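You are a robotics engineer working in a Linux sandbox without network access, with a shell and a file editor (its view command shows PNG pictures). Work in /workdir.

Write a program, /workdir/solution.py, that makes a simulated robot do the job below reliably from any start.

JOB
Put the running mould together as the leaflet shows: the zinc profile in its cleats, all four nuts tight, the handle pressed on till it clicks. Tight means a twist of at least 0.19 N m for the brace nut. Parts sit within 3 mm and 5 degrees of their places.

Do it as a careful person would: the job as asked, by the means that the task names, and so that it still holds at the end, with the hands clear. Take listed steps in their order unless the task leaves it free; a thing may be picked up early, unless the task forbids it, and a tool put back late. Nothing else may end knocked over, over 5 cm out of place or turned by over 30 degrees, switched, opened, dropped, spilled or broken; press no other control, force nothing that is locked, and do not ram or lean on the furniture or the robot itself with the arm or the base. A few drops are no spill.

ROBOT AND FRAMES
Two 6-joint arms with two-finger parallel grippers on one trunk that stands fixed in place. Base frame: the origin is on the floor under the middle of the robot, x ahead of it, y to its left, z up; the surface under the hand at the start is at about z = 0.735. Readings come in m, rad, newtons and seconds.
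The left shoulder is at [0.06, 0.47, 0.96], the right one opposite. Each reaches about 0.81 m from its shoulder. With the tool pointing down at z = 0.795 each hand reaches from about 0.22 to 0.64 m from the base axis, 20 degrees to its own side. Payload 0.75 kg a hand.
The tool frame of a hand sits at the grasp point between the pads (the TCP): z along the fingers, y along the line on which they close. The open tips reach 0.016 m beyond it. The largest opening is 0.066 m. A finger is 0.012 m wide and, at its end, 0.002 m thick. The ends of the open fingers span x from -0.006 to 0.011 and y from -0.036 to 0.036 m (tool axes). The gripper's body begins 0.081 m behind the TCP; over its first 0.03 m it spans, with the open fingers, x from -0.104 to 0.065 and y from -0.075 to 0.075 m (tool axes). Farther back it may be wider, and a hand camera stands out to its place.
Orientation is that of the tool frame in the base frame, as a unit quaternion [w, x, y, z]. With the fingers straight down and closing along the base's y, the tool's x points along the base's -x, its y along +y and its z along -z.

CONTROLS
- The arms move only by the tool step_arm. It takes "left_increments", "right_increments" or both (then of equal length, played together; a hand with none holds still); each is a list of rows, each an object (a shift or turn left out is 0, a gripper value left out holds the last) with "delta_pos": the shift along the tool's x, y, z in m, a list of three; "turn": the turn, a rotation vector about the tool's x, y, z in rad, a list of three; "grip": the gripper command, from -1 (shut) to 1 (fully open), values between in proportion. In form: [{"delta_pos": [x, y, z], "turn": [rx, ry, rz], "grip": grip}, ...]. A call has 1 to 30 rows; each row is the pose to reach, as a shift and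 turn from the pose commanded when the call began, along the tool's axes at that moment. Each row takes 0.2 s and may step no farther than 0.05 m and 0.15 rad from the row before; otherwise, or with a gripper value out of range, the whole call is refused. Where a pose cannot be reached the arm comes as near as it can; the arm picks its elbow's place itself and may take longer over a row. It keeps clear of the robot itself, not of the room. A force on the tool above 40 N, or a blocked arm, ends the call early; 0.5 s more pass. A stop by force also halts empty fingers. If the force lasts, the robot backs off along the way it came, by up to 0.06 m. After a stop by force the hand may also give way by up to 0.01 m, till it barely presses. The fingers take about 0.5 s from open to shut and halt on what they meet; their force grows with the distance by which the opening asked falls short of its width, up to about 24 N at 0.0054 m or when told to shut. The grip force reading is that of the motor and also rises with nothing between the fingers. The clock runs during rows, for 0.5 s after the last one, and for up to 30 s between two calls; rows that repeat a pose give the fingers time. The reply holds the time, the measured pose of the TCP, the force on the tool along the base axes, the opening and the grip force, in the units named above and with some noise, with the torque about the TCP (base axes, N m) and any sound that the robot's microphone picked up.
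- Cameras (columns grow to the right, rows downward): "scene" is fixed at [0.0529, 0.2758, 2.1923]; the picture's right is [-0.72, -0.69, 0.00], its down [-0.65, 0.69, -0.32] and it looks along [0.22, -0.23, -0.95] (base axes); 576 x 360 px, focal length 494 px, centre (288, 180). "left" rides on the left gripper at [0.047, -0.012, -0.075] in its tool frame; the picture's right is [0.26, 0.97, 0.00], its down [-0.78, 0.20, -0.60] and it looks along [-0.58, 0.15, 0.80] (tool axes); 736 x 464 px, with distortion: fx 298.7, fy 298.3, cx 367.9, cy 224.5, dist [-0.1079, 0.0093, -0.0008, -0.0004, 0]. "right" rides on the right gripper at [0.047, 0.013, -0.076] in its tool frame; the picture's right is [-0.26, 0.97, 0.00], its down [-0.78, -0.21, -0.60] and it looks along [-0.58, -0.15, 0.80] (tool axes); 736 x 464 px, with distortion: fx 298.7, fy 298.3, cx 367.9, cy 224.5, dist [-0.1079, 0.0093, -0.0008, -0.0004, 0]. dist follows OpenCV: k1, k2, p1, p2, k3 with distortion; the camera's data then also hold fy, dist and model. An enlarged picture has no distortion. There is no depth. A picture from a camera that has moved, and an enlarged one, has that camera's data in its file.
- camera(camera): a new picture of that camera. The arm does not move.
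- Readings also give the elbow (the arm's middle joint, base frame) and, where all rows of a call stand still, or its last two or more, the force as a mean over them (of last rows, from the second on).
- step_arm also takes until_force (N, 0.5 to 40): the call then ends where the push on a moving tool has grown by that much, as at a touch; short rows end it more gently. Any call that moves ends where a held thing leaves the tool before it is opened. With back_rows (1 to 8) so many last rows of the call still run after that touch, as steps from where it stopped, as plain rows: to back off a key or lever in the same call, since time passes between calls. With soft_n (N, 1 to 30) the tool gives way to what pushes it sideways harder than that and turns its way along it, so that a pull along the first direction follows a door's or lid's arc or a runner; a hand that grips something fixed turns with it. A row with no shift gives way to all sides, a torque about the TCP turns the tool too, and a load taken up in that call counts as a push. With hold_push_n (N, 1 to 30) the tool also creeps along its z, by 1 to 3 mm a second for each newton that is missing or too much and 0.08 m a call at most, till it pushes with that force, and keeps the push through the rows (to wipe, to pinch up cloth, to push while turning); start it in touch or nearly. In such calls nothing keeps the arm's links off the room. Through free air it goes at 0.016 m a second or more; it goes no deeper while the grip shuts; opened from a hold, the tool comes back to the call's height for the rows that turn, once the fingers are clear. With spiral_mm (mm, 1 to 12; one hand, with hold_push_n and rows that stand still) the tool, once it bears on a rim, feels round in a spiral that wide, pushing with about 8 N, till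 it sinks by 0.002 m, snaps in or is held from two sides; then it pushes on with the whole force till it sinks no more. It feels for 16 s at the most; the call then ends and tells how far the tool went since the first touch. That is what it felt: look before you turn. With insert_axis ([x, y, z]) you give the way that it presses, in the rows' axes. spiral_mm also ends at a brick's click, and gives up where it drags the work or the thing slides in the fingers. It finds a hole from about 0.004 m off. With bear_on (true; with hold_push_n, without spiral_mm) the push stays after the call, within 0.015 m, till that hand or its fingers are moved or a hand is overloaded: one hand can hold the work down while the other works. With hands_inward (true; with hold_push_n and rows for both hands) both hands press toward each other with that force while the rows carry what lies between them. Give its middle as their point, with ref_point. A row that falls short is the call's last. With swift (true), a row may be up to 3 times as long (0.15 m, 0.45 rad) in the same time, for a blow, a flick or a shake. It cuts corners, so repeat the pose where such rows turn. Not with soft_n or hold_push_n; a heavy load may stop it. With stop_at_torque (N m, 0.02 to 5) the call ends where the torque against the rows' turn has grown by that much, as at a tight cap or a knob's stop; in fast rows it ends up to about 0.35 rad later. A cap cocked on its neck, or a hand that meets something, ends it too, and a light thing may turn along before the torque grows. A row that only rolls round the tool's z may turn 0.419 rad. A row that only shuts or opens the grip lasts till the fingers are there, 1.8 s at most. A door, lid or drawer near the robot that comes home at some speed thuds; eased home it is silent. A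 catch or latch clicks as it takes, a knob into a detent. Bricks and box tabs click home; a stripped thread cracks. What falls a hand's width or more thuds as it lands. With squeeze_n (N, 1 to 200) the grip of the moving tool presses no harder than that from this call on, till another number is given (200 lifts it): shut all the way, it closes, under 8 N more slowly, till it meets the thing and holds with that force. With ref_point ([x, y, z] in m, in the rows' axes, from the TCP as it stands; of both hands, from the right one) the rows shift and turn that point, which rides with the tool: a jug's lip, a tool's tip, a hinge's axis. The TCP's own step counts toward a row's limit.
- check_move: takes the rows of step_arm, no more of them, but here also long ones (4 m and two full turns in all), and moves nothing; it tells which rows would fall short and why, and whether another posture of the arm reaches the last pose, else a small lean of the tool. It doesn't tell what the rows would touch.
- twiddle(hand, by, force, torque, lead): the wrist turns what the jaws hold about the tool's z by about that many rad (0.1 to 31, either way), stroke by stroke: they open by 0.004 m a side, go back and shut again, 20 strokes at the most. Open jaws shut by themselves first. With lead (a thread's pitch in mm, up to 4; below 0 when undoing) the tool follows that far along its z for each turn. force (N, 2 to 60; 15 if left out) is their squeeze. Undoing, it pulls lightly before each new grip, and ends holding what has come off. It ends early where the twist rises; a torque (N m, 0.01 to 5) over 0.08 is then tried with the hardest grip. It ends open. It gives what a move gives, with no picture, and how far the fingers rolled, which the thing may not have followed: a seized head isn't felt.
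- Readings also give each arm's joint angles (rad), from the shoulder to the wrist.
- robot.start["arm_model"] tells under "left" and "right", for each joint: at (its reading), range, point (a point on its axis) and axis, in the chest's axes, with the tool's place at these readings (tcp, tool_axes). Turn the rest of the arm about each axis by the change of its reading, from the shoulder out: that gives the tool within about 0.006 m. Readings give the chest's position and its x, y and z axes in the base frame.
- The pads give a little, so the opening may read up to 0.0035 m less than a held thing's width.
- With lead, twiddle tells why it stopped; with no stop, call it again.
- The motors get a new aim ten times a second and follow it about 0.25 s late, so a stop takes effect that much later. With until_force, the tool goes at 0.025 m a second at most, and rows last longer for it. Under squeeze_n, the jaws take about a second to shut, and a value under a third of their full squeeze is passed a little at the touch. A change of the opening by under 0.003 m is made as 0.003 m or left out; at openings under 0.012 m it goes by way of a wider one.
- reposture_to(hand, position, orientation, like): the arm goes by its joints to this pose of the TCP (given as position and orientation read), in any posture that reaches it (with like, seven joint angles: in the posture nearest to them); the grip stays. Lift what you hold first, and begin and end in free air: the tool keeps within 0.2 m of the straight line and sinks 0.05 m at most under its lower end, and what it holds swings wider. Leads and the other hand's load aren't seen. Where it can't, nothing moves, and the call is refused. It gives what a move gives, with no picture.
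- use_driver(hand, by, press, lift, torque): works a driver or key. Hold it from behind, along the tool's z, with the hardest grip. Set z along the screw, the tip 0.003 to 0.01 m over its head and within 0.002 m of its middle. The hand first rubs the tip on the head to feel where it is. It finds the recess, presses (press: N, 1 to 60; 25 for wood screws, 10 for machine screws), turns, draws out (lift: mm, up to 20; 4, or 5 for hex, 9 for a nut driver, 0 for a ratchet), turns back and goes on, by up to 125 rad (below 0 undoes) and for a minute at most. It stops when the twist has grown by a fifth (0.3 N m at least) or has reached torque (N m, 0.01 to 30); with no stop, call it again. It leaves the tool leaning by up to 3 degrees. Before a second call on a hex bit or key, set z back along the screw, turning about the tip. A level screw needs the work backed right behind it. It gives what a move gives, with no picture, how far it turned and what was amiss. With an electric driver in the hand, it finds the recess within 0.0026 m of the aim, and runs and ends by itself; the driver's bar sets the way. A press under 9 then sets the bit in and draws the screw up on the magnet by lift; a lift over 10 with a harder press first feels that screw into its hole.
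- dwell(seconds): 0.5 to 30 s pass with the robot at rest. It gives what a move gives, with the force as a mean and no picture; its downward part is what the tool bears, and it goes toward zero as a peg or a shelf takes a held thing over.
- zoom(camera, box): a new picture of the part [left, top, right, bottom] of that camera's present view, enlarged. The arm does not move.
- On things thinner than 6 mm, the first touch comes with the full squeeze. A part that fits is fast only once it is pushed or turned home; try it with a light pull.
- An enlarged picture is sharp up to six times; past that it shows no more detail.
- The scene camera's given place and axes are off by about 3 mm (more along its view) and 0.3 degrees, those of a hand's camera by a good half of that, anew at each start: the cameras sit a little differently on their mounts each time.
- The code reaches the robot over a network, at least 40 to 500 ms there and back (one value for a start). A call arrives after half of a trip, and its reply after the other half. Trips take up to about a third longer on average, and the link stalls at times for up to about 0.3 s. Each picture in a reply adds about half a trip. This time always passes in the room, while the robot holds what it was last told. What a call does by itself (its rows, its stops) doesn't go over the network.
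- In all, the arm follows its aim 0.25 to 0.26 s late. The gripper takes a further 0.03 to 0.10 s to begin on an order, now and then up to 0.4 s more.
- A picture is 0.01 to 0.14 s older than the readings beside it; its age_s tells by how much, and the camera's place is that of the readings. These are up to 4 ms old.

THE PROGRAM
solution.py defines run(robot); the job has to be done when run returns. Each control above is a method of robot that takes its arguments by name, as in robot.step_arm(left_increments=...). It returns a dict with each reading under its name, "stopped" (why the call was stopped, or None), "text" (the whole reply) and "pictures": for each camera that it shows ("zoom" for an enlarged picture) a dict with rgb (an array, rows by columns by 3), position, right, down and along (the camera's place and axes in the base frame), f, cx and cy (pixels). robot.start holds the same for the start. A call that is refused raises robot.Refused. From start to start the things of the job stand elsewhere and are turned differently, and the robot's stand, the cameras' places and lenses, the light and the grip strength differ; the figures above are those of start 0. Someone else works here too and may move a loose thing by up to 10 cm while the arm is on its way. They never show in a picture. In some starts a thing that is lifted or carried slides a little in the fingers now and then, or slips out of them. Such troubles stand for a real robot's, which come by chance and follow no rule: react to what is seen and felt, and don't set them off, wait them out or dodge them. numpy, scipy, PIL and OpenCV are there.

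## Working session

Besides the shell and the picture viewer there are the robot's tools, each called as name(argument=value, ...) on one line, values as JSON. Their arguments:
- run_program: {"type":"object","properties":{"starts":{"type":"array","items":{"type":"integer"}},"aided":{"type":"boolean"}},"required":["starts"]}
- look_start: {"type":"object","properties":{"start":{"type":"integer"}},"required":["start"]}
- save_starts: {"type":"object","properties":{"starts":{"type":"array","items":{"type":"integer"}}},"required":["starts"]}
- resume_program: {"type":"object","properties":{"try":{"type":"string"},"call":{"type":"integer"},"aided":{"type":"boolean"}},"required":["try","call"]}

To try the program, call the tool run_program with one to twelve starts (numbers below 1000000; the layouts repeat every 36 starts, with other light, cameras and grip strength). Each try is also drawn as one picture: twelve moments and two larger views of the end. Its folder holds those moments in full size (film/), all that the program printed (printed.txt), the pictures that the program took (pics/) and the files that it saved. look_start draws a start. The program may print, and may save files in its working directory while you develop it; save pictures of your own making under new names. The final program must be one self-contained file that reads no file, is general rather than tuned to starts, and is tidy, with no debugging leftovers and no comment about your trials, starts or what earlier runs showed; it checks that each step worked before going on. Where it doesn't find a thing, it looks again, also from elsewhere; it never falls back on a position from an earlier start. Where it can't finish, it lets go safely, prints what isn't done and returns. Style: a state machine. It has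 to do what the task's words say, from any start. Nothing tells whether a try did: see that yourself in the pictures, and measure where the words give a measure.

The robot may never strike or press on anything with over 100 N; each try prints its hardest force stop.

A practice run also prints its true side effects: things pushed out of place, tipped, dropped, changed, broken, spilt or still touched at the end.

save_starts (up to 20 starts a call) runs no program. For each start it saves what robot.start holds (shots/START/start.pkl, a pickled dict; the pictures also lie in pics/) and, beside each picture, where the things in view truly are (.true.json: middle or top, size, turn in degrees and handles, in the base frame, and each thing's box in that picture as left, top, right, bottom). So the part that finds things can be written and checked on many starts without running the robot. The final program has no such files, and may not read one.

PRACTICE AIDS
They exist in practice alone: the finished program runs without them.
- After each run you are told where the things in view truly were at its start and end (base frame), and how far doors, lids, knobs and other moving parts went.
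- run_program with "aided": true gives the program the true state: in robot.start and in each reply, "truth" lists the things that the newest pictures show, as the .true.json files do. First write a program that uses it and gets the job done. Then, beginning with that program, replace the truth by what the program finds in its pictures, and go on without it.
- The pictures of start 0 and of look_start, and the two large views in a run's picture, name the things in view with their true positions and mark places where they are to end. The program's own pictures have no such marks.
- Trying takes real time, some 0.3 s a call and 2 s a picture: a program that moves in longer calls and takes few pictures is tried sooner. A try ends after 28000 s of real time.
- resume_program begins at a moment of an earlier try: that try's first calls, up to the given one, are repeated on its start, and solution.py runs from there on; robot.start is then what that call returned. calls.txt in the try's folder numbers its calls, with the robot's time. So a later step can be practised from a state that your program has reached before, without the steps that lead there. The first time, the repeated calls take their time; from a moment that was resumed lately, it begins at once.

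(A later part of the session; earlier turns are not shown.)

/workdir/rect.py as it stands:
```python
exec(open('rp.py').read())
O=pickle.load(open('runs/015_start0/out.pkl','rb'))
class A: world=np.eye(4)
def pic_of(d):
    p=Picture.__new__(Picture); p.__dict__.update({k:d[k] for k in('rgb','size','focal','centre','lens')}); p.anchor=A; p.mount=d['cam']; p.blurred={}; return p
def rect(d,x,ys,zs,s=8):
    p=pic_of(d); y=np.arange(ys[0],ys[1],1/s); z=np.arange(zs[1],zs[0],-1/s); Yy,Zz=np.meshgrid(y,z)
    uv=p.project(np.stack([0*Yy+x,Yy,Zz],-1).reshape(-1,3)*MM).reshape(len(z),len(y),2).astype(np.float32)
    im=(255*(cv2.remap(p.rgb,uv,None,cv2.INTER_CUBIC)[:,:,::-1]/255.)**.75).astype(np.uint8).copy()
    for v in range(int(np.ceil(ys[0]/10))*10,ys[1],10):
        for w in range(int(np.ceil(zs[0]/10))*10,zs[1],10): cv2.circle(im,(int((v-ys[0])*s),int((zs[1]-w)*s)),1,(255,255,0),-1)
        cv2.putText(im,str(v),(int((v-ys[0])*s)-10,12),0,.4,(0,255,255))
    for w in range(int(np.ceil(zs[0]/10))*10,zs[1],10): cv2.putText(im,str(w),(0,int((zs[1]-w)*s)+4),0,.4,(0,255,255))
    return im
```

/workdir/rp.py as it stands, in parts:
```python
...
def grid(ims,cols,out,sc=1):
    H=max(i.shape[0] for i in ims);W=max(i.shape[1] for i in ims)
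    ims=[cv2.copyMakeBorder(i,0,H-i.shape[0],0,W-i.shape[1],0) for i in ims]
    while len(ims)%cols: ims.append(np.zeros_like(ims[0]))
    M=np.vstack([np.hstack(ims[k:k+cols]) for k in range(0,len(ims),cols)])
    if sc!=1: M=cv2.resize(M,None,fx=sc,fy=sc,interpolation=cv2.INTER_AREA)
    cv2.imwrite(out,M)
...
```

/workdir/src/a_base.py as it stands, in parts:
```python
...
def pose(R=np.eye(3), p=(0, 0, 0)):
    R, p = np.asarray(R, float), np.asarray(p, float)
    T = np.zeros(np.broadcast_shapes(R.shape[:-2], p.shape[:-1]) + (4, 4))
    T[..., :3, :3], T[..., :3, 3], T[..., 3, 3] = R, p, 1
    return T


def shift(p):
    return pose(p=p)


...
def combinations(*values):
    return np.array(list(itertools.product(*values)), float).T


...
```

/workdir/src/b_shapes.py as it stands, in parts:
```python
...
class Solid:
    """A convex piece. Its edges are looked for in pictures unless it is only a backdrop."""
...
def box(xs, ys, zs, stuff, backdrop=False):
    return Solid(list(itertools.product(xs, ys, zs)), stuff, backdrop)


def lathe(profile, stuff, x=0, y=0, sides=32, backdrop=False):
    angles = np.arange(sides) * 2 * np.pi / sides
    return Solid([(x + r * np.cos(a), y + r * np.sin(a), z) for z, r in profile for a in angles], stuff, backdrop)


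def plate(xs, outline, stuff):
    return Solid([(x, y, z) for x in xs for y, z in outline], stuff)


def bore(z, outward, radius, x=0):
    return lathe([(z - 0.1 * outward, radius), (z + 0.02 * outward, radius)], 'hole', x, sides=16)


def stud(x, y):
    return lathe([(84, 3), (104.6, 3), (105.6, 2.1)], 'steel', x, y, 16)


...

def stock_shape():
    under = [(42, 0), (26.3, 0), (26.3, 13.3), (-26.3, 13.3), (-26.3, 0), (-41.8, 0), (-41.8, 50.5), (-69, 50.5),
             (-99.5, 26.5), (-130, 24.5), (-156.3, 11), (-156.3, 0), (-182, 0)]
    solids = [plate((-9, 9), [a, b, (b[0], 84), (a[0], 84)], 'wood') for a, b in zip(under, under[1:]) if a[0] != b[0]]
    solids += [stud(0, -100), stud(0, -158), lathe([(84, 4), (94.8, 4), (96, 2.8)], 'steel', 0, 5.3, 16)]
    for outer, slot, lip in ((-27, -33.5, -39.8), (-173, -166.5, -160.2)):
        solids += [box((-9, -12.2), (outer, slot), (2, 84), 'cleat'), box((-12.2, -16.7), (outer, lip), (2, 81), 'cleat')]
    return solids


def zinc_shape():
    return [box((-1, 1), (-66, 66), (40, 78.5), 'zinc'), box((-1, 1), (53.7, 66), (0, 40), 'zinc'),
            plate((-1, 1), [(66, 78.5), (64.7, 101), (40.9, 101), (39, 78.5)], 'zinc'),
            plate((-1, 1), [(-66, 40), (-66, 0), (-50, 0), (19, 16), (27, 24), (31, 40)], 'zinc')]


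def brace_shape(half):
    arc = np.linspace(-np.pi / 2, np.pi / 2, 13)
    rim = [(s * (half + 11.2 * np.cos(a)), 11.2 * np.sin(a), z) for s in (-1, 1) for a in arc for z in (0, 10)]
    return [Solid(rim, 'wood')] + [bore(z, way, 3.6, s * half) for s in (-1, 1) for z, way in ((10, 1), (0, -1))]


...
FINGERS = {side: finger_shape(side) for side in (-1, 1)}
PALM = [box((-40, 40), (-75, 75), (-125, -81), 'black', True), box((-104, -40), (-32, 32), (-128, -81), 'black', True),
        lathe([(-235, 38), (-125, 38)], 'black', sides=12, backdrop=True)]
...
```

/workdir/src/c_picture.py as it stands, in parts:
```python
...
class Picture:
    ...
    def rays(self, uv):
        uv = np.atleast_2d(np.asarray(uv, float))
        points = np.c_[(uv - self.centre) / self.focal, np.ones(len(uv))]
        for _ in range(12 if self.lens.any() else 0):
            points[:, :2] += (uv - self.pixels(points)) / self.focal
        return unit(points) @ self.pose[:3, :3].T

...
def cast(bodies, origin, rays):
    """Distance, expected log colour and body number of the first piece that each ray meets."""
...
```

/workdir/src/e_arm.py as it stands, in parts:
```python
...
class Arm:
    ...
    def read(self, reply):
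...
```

View /workdir/pics/m.png

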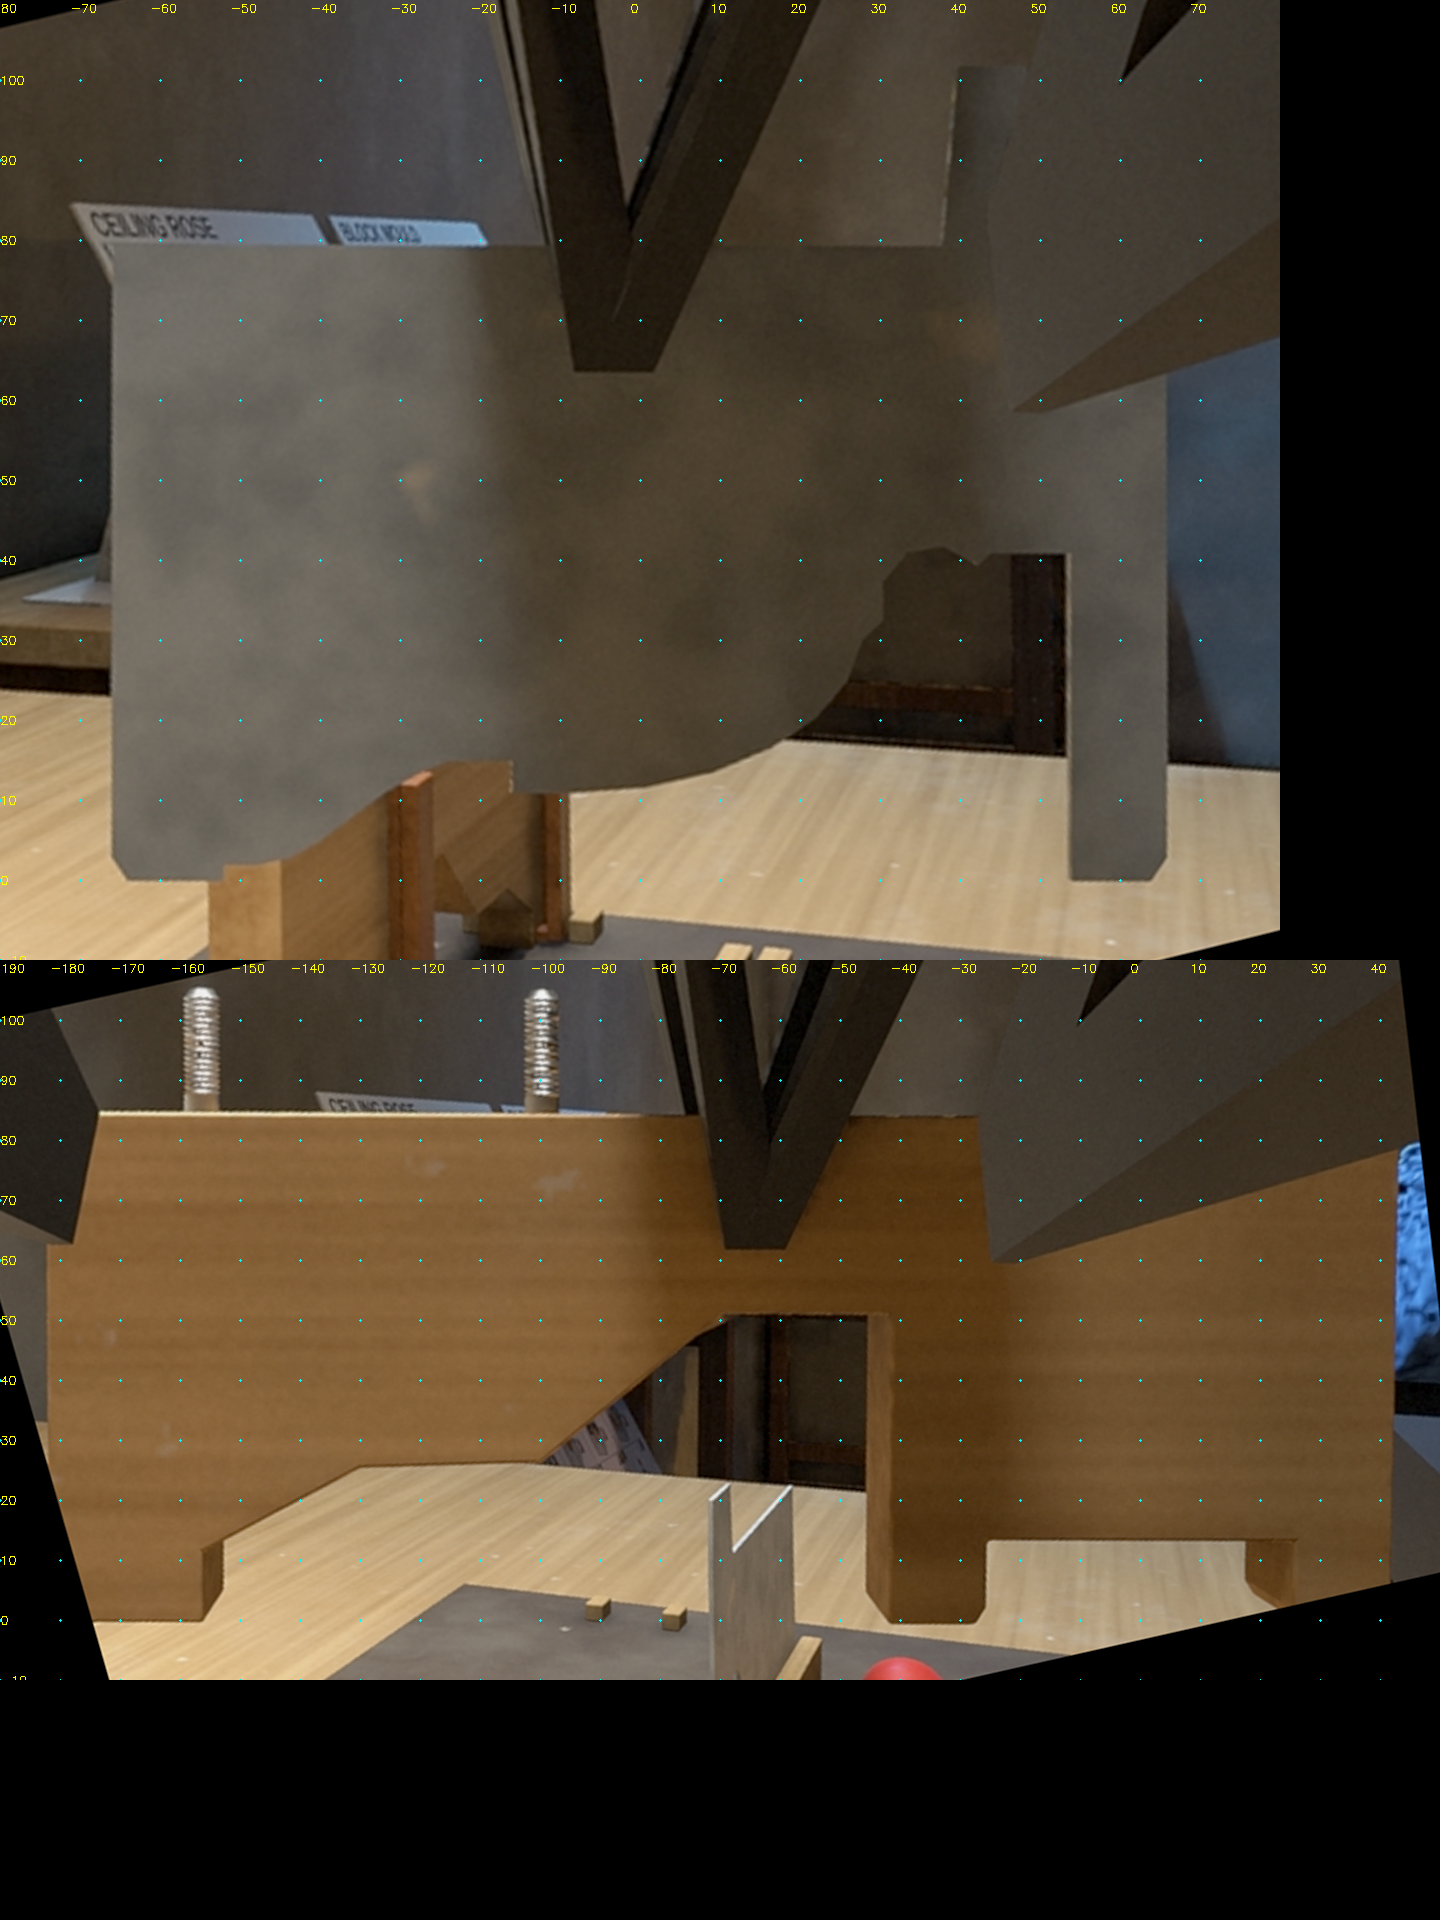

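```bash
cd /workdir && python - <<'E'
exec(open('rect.py').read())
g=lambda d:(255*(d['rgb'][::-1,::-1,::-1]/255.)**.7).astype(np.uint8)
a=rect(O[30],-9,(-190,50),(-10,110),6)
b=np.hstack([rect(O[14],-1,(30,76),(60,110),12),rect(O[35],-9,(-50,-10),(-10,40),12),cv2.resize(g(O[43]),None,fx=1.3,fy=1.3)[:600,240:720]])
c=np.hstack([g(O[32]),g(O[36])]);d=np.hstack([g(O[31]),g(O[39])])
grid([a],1,'pics/a.png');H=max(x.shape[1] for x in(a,b,c,d))
cv2.imwrite('pics/m.png',np.vstack([cv2.copyMakeBorder(x,0,0,0,H-x.shape[1],0) for x in(a,b,c,d)]))
E
```

```text
Traceback (most recent call last):
  File "<stdin>", line 4, in <module>
ValueError: all the input array dimensions except for the concatenation axis must match exactly, but along dimension 0, the array at index 0 has size 600 and the array at index 2 has size 599
```

View /workdir/pics/m.png

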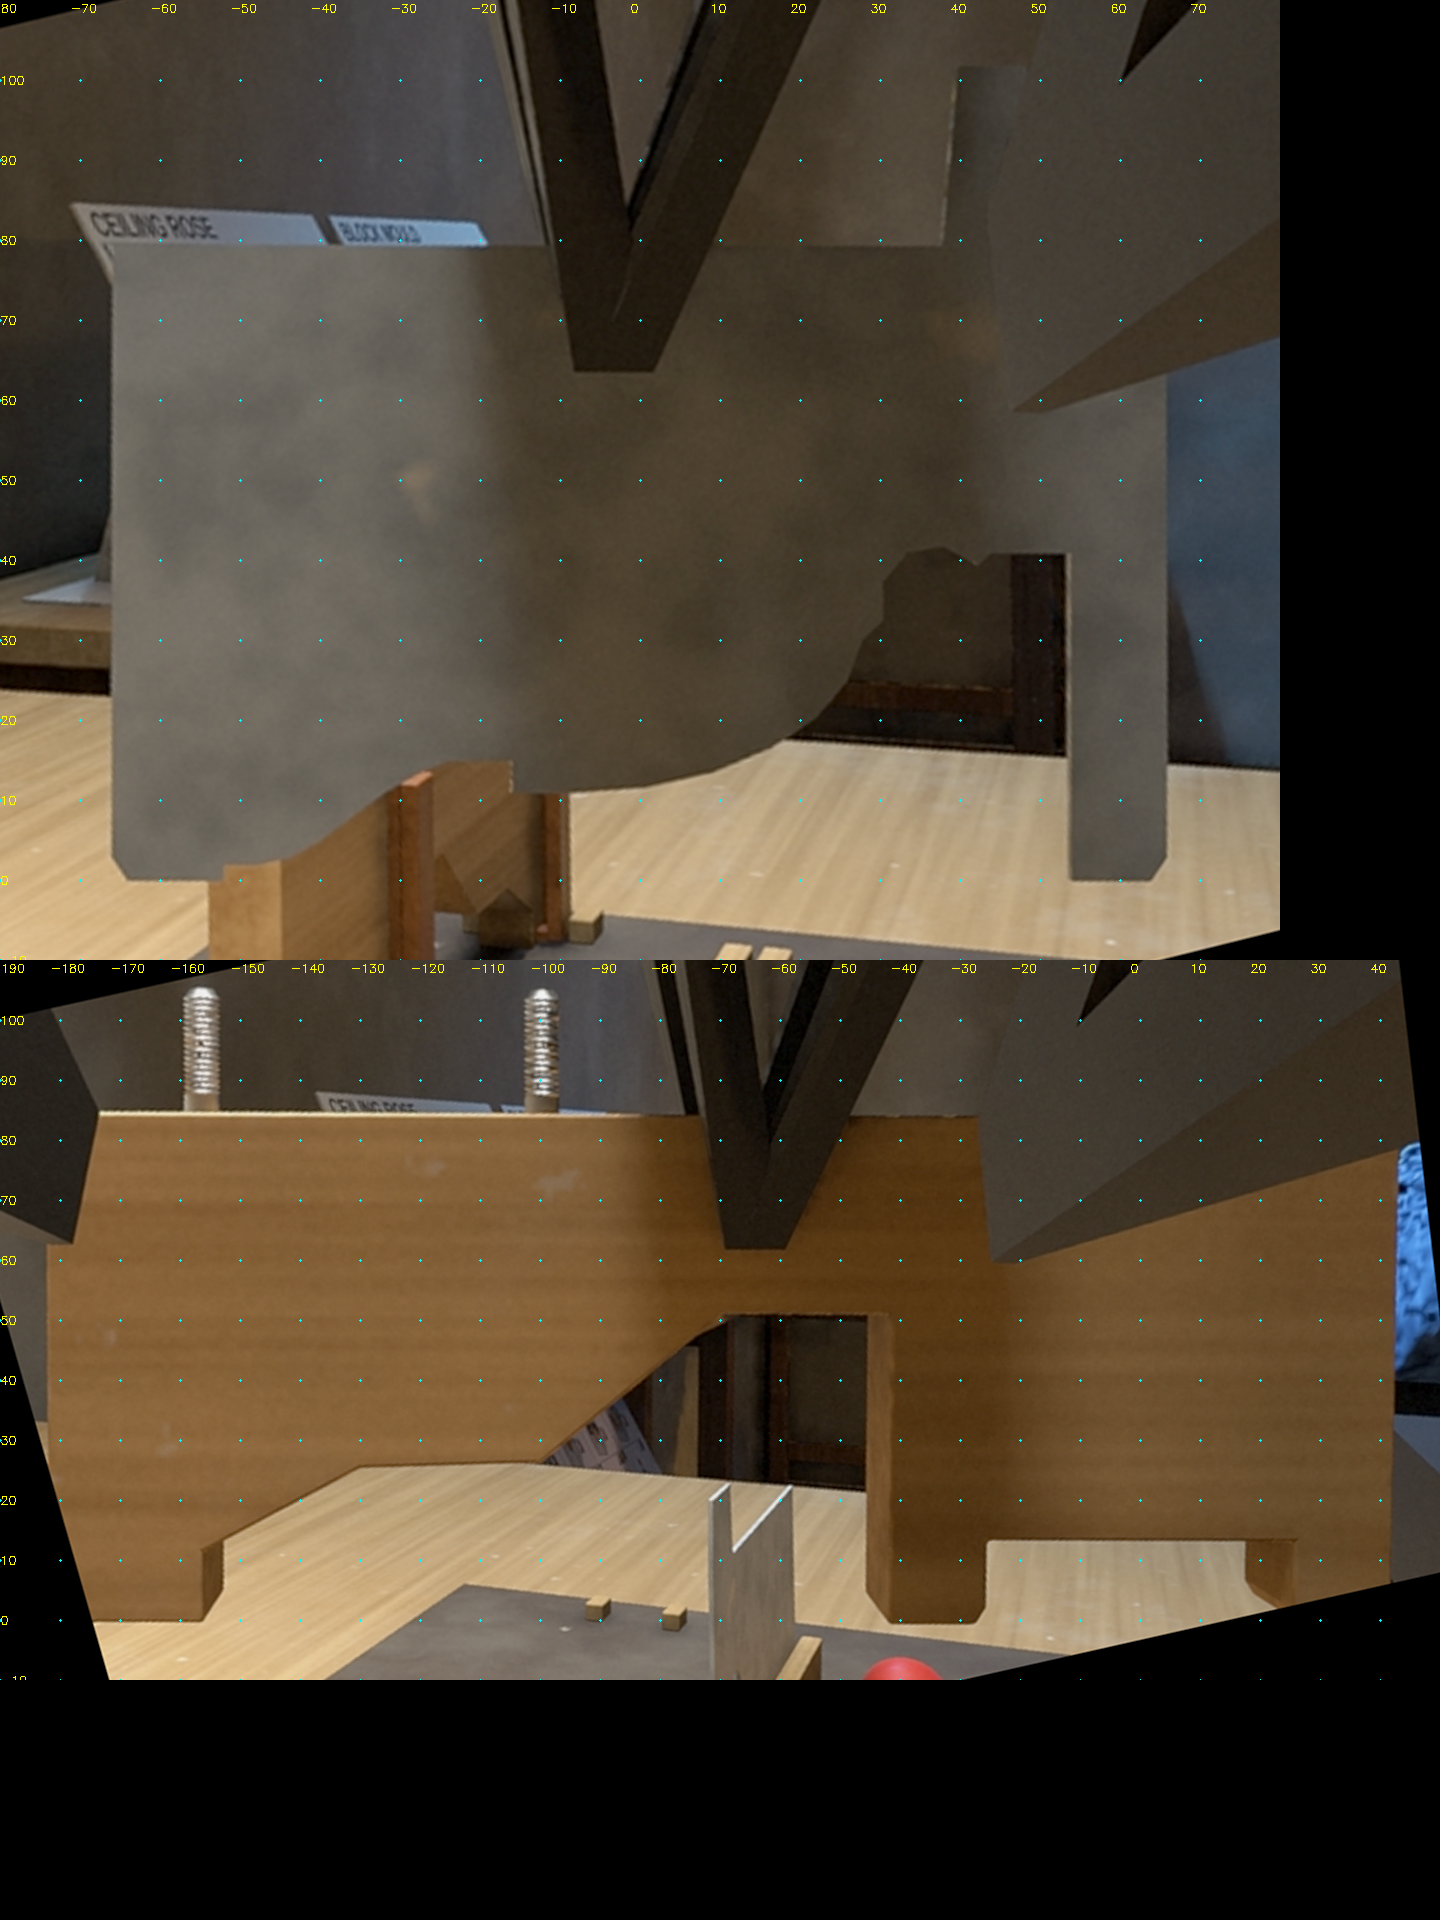

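```bash
cd /workdir && python - <<'E'
exec(open('rect.py').read())
g=lambda d:(255*(d['rgb'][::-1,::-1,::-1]/255.)**.7).astype(np.uint8)
a=rect(O[30],-9,(-190,50),(-10,110),6)
b=np.hstack([rect(O[14],-1,(30,76),(70,110),11),rect(O[35],-9,(-50,-10),(-10,30),11),g(O[43])[:440,120:600]])
c=np.hstack([g(O[32])[:440],g(O[31])[:440]])
H=max(x.shape[1] for x in(a,b,c))
cv2.imwrite('pics/m.png',np.vstack([cv2.copyMakeBorder(x,0,0,0,H-x.shape[1],0) for x in(a,b,c)]))
E
```

```text
(no output)
```

View /workdir/pics/m.png

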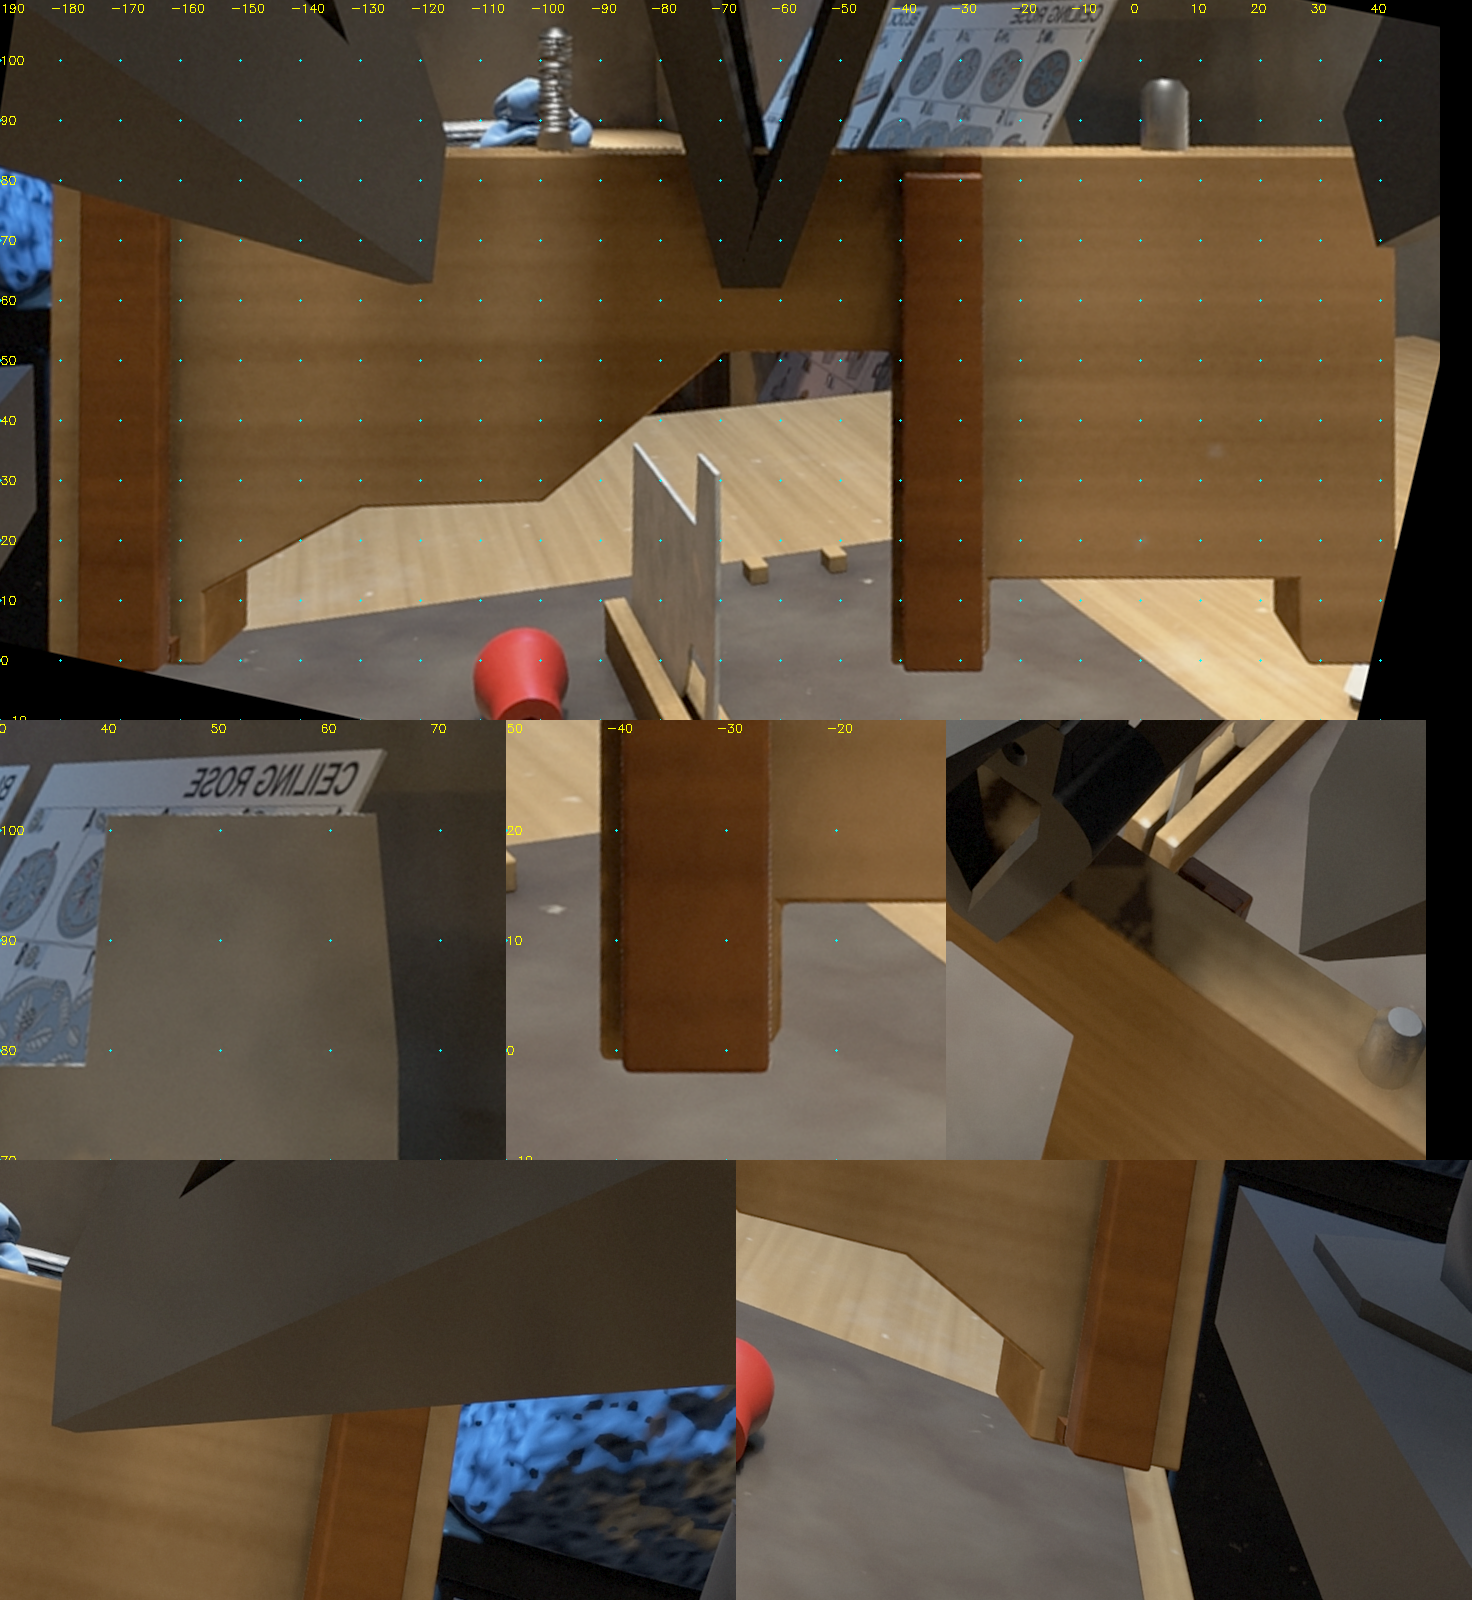

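```bash
cd /workdir && python - <<'E'
p='src/b_shapes.py'; s=open(p).read()
a=s.index('def plate'); b=s.index('def bore')
s=s[:a]+'''def plate(xs, top, undersides, stuff):
    """A plate in convex strips, each given by the (y, z) along its underside."""
    return [Solid([(x, y, z) for x in xs for y, z in under + [(under[0][0], top), (under[-1][0], top)]], stuff)
            for under in undersides]


'''+s[b:]
a=s.index('def stock_shape'); b=s.index('def brace_shape')
s=s[:a]+'''def stock_shape():
    solids = plate((-9, 9), 84, [[(42, 0), (27.8, 0), (25.8, 3)], [(25.8, 13.3), (-25.8, 13.3)],
                                 [(-25.8, 3), (-27.8, 0), (-41.8, 0)], [(-41.8, 51), (-69.5, 51)],
                                 [(-69.5, 51), (-99.8, 26.3), (-130, 25.4)], [(-130, 25.4), (-156.3, 11.6)],
                                 [(-156.3, 0), (-182, 0)]], 'wood')
    solids += [stud(0, -100), stud(0, -158), lathe([(84, 4), (93.8, 4), (96, 2.5)], 'steel', 0, 5.5, 16)]
    for outer, slot, lip in ((-27, -33.5, -39.8), (-173, -166.5, -160.2)):
        solids += [box((-9, -12.2), (outer, slot), (1, 84), 'cleat'), box((-12.2, -16.7), (outer, lip), (1, 81), 'cleat')]
    return solids


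def zinc_shape():
    body = plate((-1, 1), 79, [[(-66, 3), (-64, 0), (-52, 0)], [(-52, 2), (-45, 2.3), (-40, 5), (-29, 13.3)],
                               [(-29, 13.3), (-16, 15.3)],
                               [(-16, 11), (-5, 11), (2, 11.8), (9, 13.5), (16, 16.5), (22, 20.5), (26, 25), (32.5, 41)],
                               [(32.5, 41), (53.7, 41)], [(53.7, 0), (64, 0), (66, 3)]], 'zinc')
    return body + [Solid([(x, y, z) for x in (-1, 1) for y, z in ((66, 79), (64.2, 101.6), (39.8, 101.6), (38, 79))], 'zinc')]


'''+s[b:]
open(p,'w').write(s)
E
cat > fing.py <<'E'
exec(open('rect.py').read())
def draw(d,bodies):
    p=pic_of(d); uv=combinations(np.arange(0,736),np.arange(0,464)).T
    dep,col,own=cast(bodies,p.pose[:3,3],p.rays(uv)); m=np.isfinite(dep).reshape(736,464).T.astype(np.uint8)
    im=(255*(d['rgb'][:,:,::-1]/255.)**.6).astype(np.uint8).copy(); e=(m-cv2.erode(m,np.ones((3,3))))[:im.shape[0],:im.shape[1]]; im[e>0]=(0,255,255); return im[::-1,::-1]
def hand(d): return [(FINGERS[s],d['tool']@shift(s*d['width']/2*Y)) for s in(-1,1)]+[(PALM,d['tool'])]
S=pickle.load(open('shots/0/start.pkl','rb'))
d=dict(O[23]); d2=dict(O[22])
a=dict(O[23],tool=O[22]['tool'],width=O[22]['width'])
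grid([draw(O[0],hand(O[0])),draw(O[22],hand(O[22])),draw(O[37],hand(O[37])+hand(O[22])),draw(O[30],hand(O[30])+hand(O[22]))],2,'pics/m.png')
E
python fing.py
```

```text
(no output)
```

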